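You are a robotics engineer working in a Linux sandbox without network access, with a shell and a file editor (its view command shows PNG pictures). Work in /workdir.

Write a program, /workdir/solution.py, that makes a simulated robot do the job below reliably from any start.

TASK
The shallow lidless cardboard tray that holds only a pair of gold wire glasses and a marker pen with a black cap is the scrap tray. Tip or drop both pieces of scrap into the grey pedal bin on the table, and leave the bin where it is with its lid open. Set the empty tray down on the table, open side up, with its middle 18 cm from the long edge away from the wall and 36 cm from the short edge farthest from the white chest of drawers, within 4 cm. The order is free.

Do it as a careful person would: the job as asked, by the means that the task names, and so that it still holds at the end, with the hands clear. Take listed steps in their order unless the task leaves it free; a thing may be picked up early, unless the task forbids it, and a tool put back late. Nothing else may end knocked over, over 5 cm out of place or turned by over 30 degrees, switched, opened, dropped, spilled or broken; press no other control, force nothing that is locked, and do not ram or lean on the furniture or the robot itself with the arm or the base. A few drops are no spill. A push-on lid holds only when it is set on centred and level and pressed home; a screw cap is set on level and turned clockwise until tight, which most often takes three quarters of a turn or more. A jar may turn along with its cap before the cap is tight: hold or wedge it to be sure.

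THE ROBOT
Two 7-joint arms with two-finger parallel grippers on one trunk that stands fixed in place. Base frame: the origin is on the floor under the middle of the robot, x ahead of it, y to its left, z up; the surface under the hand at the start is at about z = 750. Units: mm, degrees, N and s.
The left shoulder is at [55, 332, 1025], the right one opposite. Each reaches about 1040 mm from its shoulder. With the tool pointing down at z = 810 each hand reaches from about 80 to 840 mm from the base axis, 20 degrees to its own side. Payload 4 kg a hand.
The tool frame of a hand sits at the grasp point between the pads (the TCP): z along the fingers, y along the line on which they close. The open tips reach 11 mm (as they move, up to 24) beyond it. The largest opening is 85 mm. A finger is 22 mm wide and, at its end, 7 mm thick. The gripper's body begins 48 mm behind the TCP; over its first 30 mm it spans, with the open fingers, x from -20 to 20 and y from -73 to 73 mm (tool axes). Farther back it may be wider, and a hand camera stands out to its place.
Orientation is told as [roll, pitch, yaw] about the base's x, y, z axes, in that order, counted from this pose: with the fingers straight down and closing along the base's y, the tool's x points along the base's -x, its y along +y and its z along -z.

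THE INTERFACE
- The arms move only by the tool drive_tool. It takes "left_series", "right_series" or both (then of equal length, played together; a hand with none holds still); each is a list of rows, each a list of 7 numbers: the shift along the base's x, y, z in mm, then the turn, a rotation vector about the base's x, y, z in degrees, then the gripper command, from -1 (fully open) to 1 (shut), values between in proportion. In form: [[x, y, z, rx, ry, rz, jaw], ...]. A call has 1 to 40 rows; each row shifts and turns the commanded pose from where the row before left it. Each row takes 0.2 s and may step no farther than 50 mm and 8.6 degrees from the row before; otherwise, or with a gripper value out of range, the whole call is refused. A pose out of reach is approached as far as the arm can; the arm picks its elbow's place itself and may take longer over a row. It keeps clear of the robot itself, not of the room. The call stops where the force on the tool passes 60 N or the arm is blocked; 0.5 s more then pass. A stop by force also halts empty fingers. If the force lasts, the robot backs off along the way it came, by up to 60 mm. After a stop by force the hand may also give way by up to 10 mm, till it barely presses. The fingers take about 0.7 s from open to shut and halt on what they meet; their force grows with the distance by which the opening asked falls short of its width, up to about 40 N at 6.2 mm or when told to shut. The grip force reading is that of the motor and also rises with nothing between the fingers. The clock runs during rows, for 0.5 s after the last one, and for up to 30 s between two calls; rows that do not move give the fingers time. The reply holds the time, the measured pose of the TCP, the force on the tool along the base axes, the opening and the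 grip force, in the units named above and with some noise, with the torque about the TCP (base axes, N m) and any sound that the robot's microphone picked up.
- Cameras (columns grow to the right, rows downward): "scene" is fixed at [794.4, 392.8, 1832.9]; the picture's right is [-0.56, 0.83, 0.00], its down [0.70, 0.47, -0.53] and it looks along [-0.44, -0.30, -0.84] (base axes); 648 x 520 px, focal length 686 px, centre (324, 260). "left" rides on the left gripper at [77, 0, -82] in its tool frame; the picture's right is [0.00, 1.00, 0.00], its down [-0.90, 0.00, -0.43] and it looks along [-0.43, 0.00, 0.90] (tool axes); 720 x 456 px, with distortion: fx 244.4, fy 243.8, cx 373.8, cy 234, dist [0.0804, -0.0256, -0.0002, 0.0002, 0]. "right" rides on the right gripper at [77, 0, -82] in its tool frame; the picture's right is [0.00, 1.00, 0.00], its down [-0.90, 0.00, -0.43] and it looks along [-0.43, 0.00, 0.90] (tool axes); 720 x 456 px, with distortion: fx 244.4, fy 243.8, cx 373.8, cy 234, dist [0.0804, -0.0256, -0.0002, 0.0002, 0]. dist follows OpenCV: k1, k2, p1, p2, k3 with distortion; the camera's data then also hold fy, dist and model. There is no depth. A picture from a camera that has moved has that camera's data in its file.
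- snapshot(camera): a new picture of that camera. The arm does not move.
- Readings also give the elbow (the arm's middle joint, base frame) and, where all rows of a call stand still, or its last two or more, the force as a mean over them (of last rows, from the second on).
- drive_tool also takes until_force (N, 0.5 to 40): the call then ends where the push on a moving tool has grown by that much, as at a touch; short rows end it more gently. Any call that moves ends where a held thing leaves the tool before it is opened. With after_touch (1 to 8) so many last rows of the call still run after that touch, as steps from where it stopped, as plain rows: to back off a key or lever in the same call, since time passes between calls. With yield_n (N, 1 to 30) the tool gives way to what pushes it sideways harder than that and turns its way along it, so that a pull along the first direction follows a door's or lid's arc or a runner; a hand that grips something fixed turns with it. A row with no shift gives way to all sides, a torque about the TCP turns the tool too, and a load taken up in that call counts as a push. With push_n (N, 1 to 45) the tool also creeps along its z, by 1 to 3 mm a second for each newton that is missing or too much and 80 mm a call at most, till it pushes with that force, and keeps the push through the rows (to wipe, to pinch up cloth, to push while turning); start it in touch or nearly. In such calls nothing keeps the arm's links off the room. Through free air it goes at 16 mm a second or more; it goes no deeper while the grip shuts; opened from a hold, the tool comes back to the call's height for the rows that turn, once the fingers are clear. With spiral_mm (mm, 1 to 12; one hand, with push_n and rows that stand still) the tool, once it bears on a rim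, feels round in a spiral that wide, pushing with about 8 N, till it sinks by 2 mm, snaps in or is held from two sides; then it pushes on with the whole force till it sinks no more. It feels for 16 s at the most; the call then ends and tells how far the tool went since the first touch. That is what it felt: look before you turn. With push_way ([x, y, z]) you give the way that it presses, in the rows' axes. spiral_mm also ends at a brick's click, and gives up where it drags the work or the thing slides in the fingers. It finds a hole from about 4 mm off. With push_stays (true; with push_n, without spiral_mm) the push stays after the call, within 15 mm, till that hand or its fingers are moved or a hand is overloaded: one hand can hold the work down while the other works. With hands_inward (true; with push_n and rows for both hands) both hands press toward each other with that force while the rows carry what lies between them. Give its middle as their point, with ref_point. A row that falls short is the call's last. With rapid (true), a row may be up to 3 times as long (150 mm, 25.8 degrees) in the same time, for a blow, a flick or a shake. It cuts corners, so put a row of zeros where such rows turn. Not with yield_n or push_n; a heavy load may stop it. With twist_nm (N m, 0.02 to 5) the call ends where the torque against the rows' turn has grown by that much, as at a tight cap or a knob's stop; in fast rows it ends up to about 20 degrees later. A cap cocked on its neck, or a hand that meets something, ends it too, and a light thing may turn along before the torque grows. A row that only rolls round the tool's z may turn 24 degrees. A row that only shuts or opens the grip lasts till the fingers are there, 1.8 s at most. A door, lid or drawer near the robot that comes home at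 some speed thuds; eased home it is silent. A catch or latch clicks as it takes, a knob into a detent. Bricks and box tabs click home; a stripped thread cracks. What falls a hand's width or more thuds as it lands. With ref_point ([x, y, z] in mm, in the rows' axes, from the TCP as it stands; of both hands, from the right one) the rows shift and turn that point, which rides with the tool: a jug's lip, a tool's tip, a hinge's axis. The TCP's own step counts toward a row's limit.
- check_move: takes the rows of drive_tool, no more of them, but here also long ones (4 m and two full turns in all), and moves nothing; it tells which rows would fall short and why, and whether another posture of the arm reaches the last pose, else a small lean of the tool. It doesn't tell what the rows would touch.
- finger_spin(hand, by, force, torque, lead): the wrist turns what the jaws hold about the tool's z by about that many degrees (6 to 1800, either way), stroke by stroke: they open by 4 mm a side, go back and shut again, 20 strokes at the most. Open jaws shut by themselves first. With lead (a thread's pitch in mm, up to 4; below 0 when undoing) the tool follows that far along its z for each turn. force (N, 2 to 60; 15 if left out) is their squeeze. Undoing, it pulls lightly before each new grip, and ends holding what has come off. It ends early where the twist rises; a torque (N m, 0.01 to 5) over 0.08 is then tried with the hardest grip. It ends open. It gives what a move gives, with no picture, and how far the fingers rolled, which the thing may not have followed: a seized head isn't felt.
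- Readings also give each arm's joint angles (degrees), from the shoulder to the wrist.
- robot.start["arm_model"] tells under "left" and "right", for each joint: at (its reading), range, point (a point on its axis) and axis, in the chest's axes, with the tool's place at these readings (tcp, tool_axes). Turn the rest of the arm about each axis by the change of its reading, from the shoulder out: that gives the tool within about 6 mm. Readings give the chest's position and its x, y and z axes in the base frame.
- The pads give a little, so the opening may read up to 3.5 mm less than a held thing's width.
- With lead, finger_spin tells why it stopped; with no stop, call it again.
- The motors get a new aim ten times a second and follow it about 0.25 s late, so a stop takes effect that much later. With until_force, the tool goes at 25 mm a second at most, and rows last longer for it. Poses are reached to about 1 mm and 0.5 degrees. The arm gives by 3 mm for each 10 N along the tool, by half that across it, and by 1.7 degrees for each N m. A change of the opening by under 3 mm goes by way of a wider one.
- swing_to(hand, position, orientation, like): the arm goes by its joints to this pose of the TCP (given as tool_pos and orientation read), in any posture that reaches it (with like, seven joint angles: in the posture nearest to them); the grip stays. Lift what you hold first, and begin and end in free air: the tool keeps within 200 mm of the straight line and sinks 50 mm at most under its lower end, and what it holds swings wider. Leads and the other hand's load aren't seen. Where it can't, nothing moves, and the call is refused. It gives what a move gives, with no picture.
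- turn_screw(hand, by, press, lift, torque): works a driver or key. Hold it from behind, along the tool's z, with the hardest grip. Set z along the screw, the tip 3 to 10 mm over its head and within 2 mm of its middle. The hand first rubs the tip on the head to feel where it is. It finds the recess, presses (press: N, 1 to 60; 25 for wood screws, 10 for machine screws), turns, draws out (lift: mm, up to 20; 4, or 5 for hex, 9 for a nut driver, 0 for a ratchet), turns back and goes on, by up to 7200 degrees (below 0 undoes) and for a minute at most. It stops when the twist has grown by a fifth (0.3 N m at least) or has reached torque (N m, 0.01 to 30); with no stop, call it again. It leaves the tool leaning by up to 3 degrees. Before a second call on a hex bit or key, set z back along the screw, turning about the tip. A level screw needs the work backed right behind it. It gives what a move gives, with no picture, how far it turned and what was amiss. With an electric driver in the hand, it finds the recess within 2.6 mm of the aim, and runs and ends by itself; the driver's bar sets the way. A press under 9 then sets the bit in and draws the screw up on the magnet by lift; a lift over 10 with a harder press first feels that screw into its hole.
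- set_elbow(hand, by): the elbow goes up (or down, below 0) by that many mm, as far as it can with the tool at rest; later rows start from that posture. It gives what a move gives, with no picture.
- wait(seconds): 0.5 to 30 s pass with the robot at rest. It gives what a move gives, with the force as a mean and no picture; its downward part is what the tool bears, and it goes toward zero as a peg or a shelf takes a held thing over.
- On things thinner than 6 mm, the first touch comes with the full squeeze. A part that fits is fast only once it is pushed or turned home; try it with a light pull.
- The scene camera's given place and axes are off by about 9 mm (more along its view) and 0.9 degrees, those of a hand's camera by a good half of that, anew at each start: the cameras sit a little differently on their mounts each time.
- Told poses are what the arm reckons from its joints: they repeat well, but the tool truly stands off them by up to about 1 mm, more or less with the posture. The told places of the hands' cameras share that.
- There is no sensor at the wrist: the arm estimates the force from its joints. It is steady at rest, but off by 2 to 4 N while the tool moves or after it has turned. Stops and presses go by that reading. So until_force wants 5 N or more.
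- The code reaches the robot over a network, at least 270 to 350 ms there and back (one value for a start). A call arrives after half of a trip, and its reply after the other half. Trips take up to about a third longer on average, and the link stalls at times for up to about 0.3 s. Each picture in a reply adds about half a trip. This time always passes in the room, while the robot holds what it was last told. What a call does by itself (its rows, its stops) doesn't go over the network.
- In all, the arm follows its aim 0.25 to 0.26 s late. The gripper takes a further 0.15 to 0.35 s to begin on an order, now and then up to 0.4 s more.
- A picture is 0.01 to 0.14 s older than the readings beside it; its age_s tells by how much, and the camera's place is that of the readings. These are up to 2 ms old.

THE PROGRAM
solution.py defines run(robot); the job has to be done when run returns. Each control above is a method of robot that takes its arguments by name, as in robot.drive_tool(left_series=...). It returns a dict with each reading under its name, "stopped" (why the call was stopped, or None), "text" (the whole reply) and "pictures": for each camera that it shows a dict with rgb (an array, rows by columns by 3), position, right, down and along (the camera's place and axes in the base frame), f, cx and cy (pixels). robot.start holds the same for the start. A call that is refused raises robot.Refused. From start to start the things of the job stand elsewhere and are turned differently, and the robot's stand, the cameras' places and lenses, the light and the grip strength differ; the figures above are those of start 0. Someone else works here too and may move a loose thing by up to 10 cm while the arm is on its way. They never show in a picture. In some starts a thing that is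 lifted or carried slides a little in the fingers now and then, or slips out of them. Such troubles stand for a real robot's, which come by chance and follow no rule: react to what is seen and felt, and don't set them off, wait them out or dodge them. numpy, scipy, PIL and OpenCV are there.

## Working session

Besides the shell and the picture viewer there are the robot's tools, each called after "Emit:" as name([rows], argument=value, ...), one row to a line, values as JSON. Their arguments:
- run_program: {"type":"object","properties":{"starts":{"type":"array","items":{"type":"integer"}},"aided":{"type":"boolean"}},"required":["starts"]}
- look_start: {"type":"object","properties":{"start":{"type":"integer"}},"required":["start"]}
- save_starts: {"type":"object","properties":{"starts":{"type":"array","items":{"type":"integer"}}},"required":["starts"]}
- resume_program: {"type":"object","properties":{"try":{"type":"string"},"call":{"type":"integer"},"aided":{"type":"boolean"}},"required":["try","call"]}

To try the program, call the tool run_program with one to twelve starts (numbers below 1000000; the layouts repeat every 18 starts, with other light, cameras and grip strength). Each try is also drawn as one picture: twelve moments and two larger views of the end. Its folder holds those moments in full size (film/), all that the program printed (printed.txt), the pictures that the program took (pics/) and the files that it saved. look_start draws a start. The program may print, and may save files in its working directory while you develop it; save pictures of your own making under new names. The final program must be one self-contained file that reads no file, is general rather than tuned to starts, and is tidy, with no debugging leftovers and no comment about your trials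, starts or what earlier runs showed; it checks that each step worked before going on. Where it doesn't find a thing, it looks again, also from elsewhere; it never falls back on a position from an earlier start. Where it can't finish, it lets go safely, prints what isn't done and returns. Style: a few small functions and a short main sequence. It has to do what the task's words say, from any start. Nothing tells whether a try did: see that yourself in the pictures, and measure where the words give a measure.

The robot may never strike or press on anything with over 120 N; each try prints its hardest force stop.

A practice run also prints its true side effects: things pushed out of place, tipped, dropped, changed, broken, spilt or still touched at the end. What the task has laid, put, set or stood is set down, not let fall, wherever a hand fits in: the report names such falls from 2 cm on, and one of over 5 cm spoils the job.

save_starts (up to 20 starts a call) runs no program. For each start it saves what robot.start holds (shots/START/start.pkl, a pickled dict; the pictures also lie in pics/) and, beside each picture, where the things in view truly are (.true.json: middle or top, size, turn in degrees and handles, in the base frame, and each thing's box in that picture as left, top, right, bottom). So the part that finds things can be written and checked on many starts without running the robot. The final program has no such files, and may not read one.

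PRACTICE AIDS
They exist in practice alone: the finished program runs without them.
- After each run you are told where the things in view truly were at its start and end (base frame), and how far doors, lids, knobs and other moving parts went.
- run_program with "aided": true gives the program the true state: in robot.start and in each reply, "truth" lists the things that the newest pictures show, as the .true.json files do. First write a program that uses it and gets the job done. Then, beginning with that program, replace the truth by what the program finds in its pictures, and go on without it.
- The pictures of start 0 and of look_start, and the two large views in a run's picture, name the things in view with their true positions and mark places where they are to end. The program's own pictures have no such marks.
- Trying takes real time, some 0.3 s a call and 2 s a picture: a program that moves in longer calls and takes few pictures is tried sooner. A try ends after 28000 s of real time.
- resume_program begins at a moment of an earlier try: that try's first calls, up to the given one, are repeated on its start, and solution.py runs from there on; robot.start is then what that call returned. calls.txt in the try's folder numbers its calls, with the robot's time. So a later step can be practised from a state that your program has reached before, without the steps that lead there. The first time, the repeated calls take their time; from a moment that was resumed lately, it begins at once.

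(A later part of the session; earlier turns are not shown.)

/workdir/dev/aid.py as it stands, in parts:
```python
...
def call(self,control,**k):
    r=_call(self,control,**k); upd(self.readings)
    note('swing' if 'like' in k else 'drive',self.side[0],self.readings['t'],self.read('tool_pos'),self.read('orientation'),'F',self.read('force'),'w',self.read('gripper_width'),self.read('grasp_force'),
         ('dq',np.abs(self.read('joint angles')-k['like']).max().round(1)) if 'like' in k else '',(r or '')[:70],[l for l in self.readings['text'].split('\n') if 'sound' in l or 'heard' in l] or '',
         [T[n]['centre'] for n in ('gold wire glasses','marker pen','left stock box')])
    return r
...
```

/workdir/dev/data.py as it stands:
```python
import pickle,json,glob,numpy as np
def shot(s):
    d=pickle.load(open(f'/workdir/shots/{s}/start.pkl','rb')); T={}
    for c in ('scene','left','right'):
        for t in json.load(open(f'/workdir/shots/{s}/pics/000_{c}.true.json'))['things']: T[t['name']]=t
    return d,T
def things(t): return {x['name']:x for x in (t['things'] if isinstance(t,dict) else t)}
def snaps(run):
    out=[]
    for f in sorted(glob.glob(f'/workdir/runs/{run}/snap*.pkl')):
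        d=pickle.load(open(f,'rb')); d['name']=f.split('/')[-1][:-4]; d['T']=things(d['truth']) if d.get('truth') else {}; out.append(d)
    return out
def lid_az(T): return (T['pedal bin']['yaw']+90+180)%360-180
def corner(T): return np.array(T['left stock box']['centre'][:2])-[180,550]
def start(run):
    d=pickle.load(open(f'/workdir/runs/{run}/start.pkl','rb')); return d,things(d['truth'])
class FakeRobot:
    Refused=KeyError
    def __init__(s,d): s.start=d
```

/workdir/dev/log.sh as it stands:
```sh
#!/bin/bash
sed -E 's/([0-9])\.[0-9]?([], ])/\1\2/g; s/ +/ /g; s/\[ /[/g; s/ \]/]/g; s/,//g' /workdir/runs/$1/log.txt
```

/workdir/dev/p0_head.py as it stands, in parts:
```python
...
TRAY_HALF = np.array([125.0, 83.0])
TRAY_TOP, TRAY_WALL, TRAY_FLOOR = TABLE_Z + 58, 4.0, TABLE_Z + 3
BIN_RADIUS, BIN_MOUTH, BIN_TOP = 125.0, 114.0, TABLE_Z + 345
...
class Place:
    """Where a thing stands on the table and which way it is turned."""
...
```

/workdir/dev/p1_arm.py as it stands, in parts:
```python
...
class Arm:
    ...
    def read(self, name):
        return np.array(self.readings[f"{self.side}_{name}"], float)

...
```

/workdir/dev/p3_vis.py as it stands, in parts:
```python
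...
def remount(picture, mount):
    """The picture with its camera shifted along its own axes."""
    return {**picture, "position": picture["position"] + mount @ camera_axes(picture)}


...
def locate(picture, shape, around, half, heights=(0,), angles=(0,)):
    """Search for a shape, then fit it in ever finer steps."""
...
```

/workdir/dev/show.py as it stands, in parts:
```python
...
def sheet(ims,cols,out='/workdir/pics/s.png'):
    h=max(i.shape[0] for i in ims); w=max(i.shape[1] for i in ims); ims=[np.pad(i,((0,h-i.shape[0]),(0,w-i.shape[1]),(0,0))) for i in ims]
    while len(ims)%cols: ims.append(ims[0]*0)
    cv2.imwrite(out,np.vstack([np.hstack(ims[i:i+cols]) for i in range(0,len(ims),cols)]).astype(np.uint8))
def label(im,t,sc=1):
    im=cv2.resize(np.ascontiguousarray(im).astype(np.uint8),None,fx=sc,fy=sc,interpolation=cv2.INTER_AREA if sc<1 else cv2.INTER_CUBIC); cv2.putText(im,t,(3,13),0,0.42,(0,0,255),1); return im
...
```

View /workdir/pics/s.png

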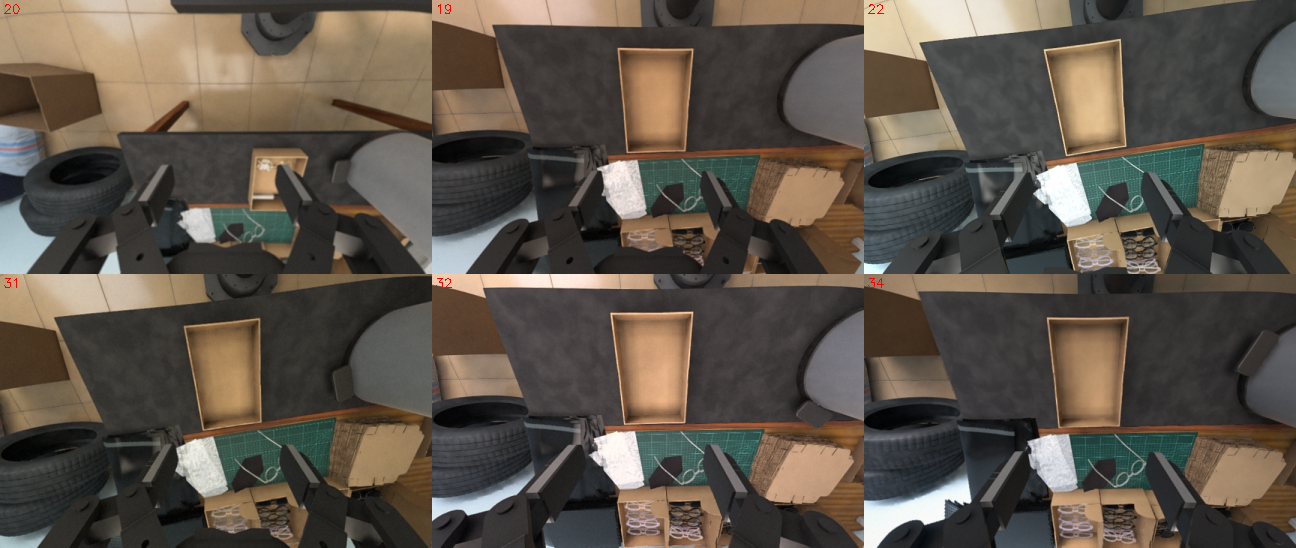

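```bash
cd /workdir; for f in runs/00[456]*/log.txt; do echo -n "${f:9:8} "; grep -o "heard: [a-z ]*" $f | sed 's/heard: //' | tr '\n' '|'; echo -n "; "; done; echo; python - <<'E'
import sys; sys.path.insert(0,'dev')
from data import *; from show import *
exec(''.join(open(f'dev/{f}.py').read() for f in ('p0_head','p3_vis')))
np.set_printoptions(precision=0,suppress=True,linewidth=200); M=pickle.load(open('dev/mounts.pkl','rb')); ims=[]
for run in sorted(glob.glob('runs/006_*')):
    if (run,'band') not in M: continue
    d,T=start(run[5:]); c=np.array(T['pedal bin']['centre'][:2]); o=run[14:]; A=snaps(run[5:])
    R=[s for s in A if s['name'].endswith('right')]
    for s in A[2:3]+R:
        m=locate(remount(s['pic'],M[run,'band']),MOUTH_SHAPE,Place(c+1,0,BIN_TOP),130); o+=f' | {m.score:.2f} {m.xy-c}'
    print(o); ims+=[label(s['pic']['rgb'][:,:,::-1],run[14:],.42) for s in R[1::2]]
sheet(ims,5)
E
```

```text
start1/l ; start2/l ; start3/l ; start4/l ; start6/l ; start7/l ; start8/l ; start9/l ; start12/ thud|thud|; start3/l thud|thud|; start19/ thud|thud|; start20/ ; start22/ thud|thud|; start23/ thud|thud|thud|; start27/ ; start28/ thud|thud|; start29/ thud|thud|; start31/ thud|thud|; start32/ thud|thud|; start33/ thud|thud|thud|; start34/ thud|thud|; start35/ thud|thud|; 
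19 | 0.49 [1. 5.] | 0.48 [ 2. -2.] | 0.67 [1. 1.] | 0.37 [-2.  1.] | 0.37 [1. 0.] | 0.00 [-183. -183.]
22 | 0.36 [ 1. -7.] | 0.54 [1. 1.] | 0.73 [1. 1.] | 0.36 [-3.  0.] | 0.47 [-3.  0.] | 0.00 [-183. -183.]
23 | 0.87 [-3.  2.] | 0.38 [-3. -3.] | 0.44 [-3.  0.] | 0.37 [-3. -3.] | 0.48 [-3.  0.] | 0.00 [-183. -183.]
28 | 0.84 [1. 1.] | 0.37 [1. 0.] | 0.43 [1. 0.] | 0.45 [1. 0.] | 0.47 [ 2. -3.] | 0.00 [-183. -183.]
29 | 0.81 [1. 1.] | 0.39 [1. 0.] | 0.38 [0. 1.] | 0.39 [1. 1.] | 0.41 [1. 1.] | 0.00 [-183. -183.]
31 | 0.81 [1. 1.] | 0.35 [-3. -3.] | 0.40 [-3.  1.] | 0.36 [0. 1.] | 0.43 [-2.  0.] | 0.00 [-183. -183.]
32 | 0.81 [-3.  2.] | 0.34 [-3.  1.] | 0.48 [-3.  0.] | 0.33 [-3. -3.] | 0.40 [-3. -3.] | 0.00 [-183. -183.]
33 | 0.46 [ 5. -3.] | 0.22 [ 93. 102.] | 0.38 [ 0. -3.] | 0.00 [-183. -183.]
34 | 0.78 [-2. -2.] | 0.38 [1. 1.] | 0.52 [0. 0.] | 0.40 [0. 0.] | 0.47 [-2.  0.] | 0.00 [-183. -183.]
35 | 0.84 [1. 1.] | 0.38 [ 2. -3.] | 0.48 [ 1. -3.] | 0.22 [-108.   70.] | 0.31 [-3.  0.] | 0.00 [-183. -183.]
```

View /workdir/pics/s.png

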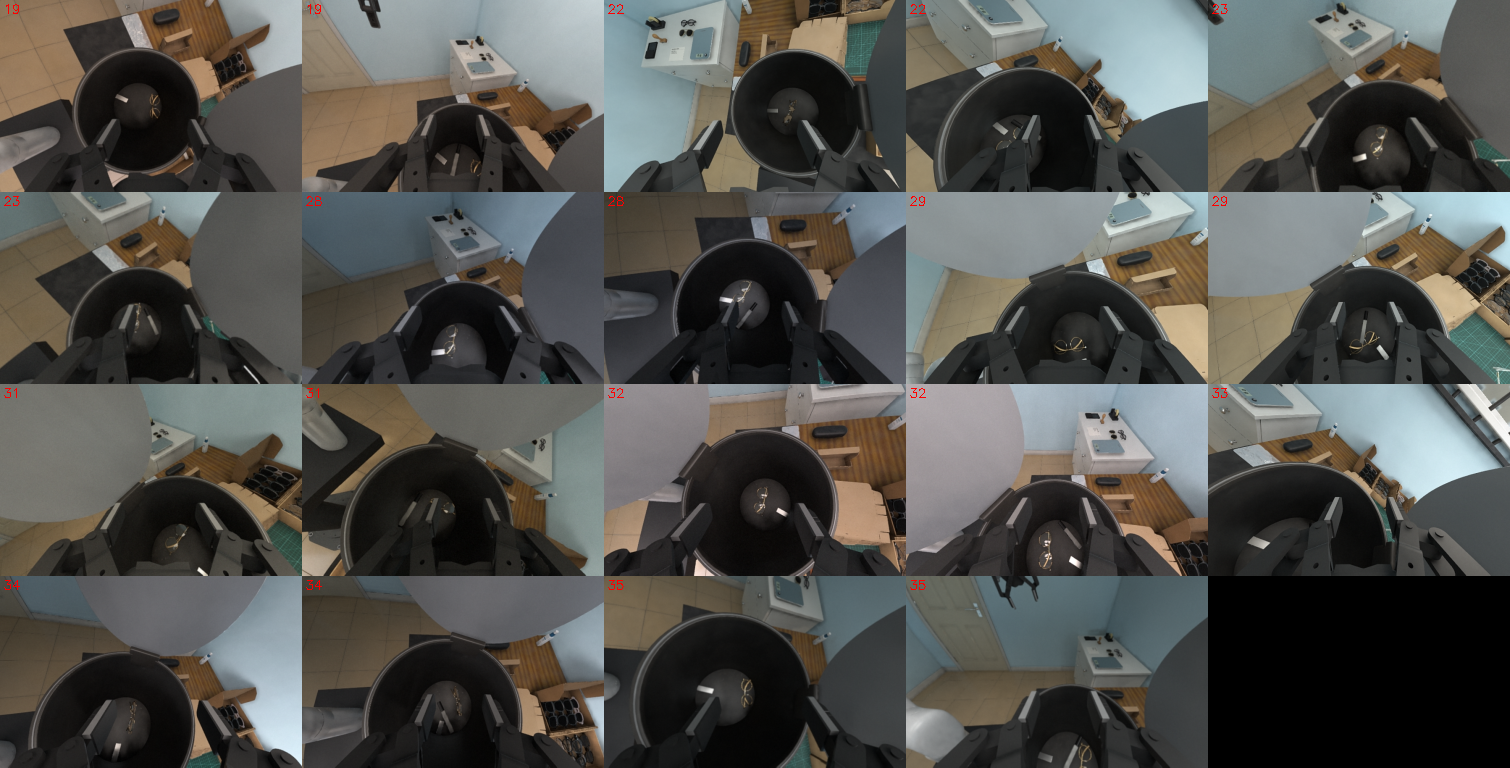

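```bash
cd /workdir; bash dev/log.sh 006_start33 | sed -n '83,122p' | sed -E 's/\[\[[^]]*\] /[/; s/\(.dq[^)]*\)\)//' | cut -c1-170
```

```text
drive r 187 [594 -15 777] [-0 -0 -90] F [-1 -0 -0] w 18 19 [[594 -14 762] [530 0 779]]
drive r 190 [595 -14 878] [0 0 -90] F [-0 -0 0] w 18 20 [[595 -14 863] [530 0 779]]
swing r 195 [473 -56 1374] [38 -2 -75] F [-0 -0 0] w 18 19  [[482 -54 1362] [530 0 779]]
TROUBLE a move was refused: it found no way there; nothing moved
drive r 196 [473 -56 1374] [38 -2 -75] F [-0 -0 1] w 28 0 ['heard: thud thud'] [[499 -67 809] [530 0 779]]
swing r 200 [535 -38 933] [-2 4 -93] F [-0 -1 1] w 28 0  [[497 -35 794] [530 0 779]]
drive r 202 [535 -39 933] [-2 4 -93] F [0 -1 0] w 85 0 [[497 -35 794] [530 0 779]]
swing r 206 [496 -35 853] [0 0 -110] F [0 -1 0] w 85 0  [[497 -35 794] [530 0 779]]
drive r 208 [496 -35 853] [0 0 -110] F [0 -1 0] w 25 0 [[497 -35 794] [530 0 779]]
grasp marker [-5 180 0 0] 9.636578528900671 [496 -36 777]
drive r 209 [496 -36 852] [0 0 -110] F [-0 -1 0] w 25 0 [[497 -35 794] [530 0 779]]
drive r 213 [496 -36 777] [-0 0 -110] F [-0 1 -0] w 25 0 [[497 -35 794] [530 0 779]]
drive r 214 [496 -36 777] [-0 0 -110] F [-0 1 -0] w 17 19 [[497 -34 795] [530 0 779]]
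drive r 217 [496 -35 878] [-0 0 -110] F [-0 0 0] w 17 19 [[497 -33 896] [530 0 779]]
swing r 222 [452 -4 1424] [51 35 -92] F [-0 1 1] w 17 19  [[438 -8 1435] [530 0 779]]
swing r 224 [496 136 1492] [55 55 -85] F [0 0 0] w 17 19  [[482 129 1501] [530 0 779]]
swing r 226 [455 326 1493] [59 71 -77] F [-0 1 1] w 17 19  [[442 316 1500] [530 0 779]]
swing r 229 [492 291 1166] [57 47 -103] F [-1 1 2] w 17 19  [[477 290 1177] [530 0 779]]
drive r 232 [492 291 1166] [57 47 -103] F [-0 1 2] w 53 0 ['heard: thud'] [[531 270 783] [530 0 779]]
swing r 236 [520 342 1516] [63 80 -63] F [0 2 2] w 53 0  [[531 270 783] [530 0 779]]
swing r 239 [589 169 1487] [22 72 -107] F [-1 2 2] w 53 0  [[531 270 783] [530 0 779]]
swing r 241 [570 27 1434] [6 61 -122] F [-0 0 1] w 53 0  [[531 270 783] [530 0 779]]
swing r 244 [546 -66 925] [-6 12 -94] F [0 1 0] w 53 0  [[531 270 783] [530 0 779]]
drive r 246 [545 -65 925] [-6 12 -94] F [-0 1 0] w 85 0 [[531 270 783] [530 0 779]]
swing r 253 [549 -162 1089] [-4 4 3] F [-1 0 0] w 85 0  [[531 270 783] [530 0 779]]
swing r 258 [529 -81 865] [-0 0 0] F [-1 0 -1] w 85 0  [[531 270 783] [530 0 779]]
drive r 260 [530 -81 866] [-0 0 0] F [-1 0 -1] w 40 0 [[531 270 783] [530 0 779]]
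drive r 264 [529 -81 795] [-0 0 0] F [-0 -1 2] w 40 0 [[531 270 783] [530 0 779]]
drive r 266 [529 -81 795] [-0 0 0] F [-0 -2 2] w 2 15 [[531 270 783] [530 1 779]]
drive r 267 [530 -80 807] [-0 0 0] F [-0 -1 1] w 2 15 [[531 270 783] [530 1 791]]
drive r 271 [529 -270 807] [-0 0 0] F [-0 0 0] w 2 15 [[531 270 783] [530 -189 790]]
drive r 273 [530 -271 796] [-0 0 0] F [-1 -0 -0] w 2 14 [[531 270 783] [531 -189 779]]
drive r 275 [530 -271 796] [0 0 0] F [-0 -0 -0] w 40 0 [[531 270 783] [531 -189 779]]
drive r 277 [530 -271 868] [-0 0 0] F [0 -1 0] w 40 0 [[531 270 783] [531 -189 779]]
swing r 282 [551 -205 1089] [1 4 -9] F [-0 -0 0] w 40 0  [[531 270 783] [531 -189 779]]
drive r 283 [551 -205 1089] [1 4 -9] F [-0 -0 0] w 85 0 [[531 270 783] [531 -189 779]]
```

```bash
cd /workdir; cat > dev/t_pc.py <<'E'
import sys,time; sys.path.insert(0,'dev')
from data import *; from show import *
src=''.join(open(f'dev/{f}.py').read() for f in ('p0_head','p3_vis'))
for a in sys.argv[2:]: x,y=a.split('=>'); assert x in src,x; src=src.replace(x,y)
exec(src)
np.set_printoptions(precision=2,suppress=True,linewidth=200); ims=[]
M=pickle.load(open('dev/mounts.pkl','rb')); R={}
sh,hs,nm,off,n={'g':(GLASSES_SHAPE,range(1,37,7),'gold wire glasses',0,180),'m':(MARKER_SHAPE,(12,),'marker pen',[0.2,4.5],360)}[sys.argv[1]]
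for run in sorted(glob.glob('runs/006_*')):
    if (run,'band') not in M: continue
    A=snaps(run[5:]); m=M[run,'band']; tr=[x for x in A if 'tray' in x['name']]
    for key,s,d,half in (('tray',tr[0],0,TRAY_HALF-15),('hover',[x for x in A if 'hover'+sys.argv[1] in x['name']][0],0,TRAY_HALF-15),('empty',tr[-1],0,TRAY_HALF-15),('round',tr[-1],[70,0],(230,200))):
        p=remount(s['pic'],m); T=s['T']; c=np.array(T['left stock box']['centre'][:2])
        g=locate(p,sh,Place(c+d,0.3,TRAY_FLOOR),half,hs,range(0,n,6)); R.setdefault(key,[]).append([g.score,*(g.xy-T[nm]['centre'][:2]-off),g.z-753])
for k,v in R.items():
    v=np.array(v); print(k,v[:,0],*( (v[:,1:].min(0).round(),v[:,1:].max(0).round()) if k in('tray','hover') else ()))
E
time python dev/t_pc.py m; time python dev/t_pc.py g
```

```text
tray [0.66 0.83 0.8  0.8  0.7  0.72 0.69 0.67 0.79 0.67] [-7. -2. 12.] [ 1.  0. 12.]
hover [0.69 0.8  0.78 0.79 0.68 0.65 0.68 0.68 0.78 0.75] [ -3. -46.  12.] [ 3. -1. 12.]
empty [0.29 0.27 0.26 0.29 0.27 0.28 0.25 0.26 0.28 0.25]
round [0.51 0.51 0.46 0.49 0.55 0.51 0.49 0.49 0.42 0.45]
tray [0.49 0.5  0.53 0.58 0.49 0.46 0.5  0.54 0.54 0.45] [-2. -1. 12.] [ 3.  0. 20.]
hover [0.47 0.45 0.49 0.46 0.4  0.47 0.49 0.5  0.52 0.41] [-2. -2. 10.] [ 3.  2. 18.]
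empty [0.17 0.16 0.18 0.18 0.17 0.18 0.16 0.16 0.19 0.18]
round [0.34 0.36 0.36 0.38 0.35 0.36 0.37 0.34 0.37 0.33]
real	0m14.181s
user	0m14.230s
sys	0m0.124s

real	0m57.385s
user	0m57.062s
sys	0m0.495s
```

```bash
cd /workdir; (python dev/t_pc.py m '76, edges, BLUE=>76, edges, GREY'; python dev/t_pc.py m '76, edges, BLUE=>76, edges, (0,.5,.5)';  python dev/t_pc.py m '76, edges, BLUE=>76, borders, RGB') > /tmp/a & python dev/t_pc.py g 'ideal *= np.exp(1j * np.angle(ideal))=>ideal = 1j*(ideal*np.exp(1j * np.angle(ideal))).imag'; wait; cat /tmp/a
```

```text
tray [0.37 0.38 0.4  0.44 0.35 0.34 0.4  0.45 0.41 0.33] [-1. -1. 17.] [ 3.  0. 23.]
hover [0.36 0.35 0.36 0.35 0.34 0.37 0.37 0.38 0.39 0.3 ] [-3. -2. 11.] [ 3.  2. 17.]
empty [0.1  0.09 0.11 0.15 0.09 0.13 0.08 0.09 0.09 0.09]
round [0.28 0.29 0.29 0.17 0.29 0.27 0.3  0.13 0.3  0.16]
tray [0.85 0.85 0.85 0.83 0.79 0.81 0.83 0.82 0.82 0.83] [-3. -1. 12.] [ 2.  0. 12.]
hover [0.81 0.83 0.83 0.83 0.81 0.82 0.84 0.83 0.82 0.81] [-3. -3. 12.] [ 2. -1. 12.]
empty [0.29 0.28 0.27 0.28 0.27 0.29 0.26 0.26 0.27 0.27]
round [0.54 0.53 0.52 0.51 0.57 0.54 0.53 0.46 0.52 0.46]
tray [0.83 0.84 0.83 0.82 0.68 0.71 0.82 0.82 0.81 0.81] [-4. -2. 12.] [ 1.  0. 12.]
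hover [0.69 0.82 0.81 0.81 0.68 0.78 0.82 0.81 0.81 0.78] [ -3. -46.  12.] [ 3. -1. 12.]
empty [0.29 0.28 0.26 0.28 0.27 0.29 0.26 0.26 0.26 0.26]
round [0.53 0.52 0.49 0.5  0.56 0.53 0.51 0.51 0.52 0.46]
tray [0.84 0.84 0.84 0.83 0.82 0.82 0.82 0.83 0.81 0.82] [-3. -2. 12.] [ 2.  0. 12.]
hover [0.84 0.85 0.85 0.84 0.84 0.84 0.86 0.85 0.83 0.84] [-3. -4. 12.] [ 2. -2. 12.]
empty [0.32 0.33 0.33 0.52 0.32 0.48 0.33 0.52 0.32 0.57]
round [0.55 0.67 0.6  0.6  0.62 0.61 0.63 0.62 0.6  0.68]
```

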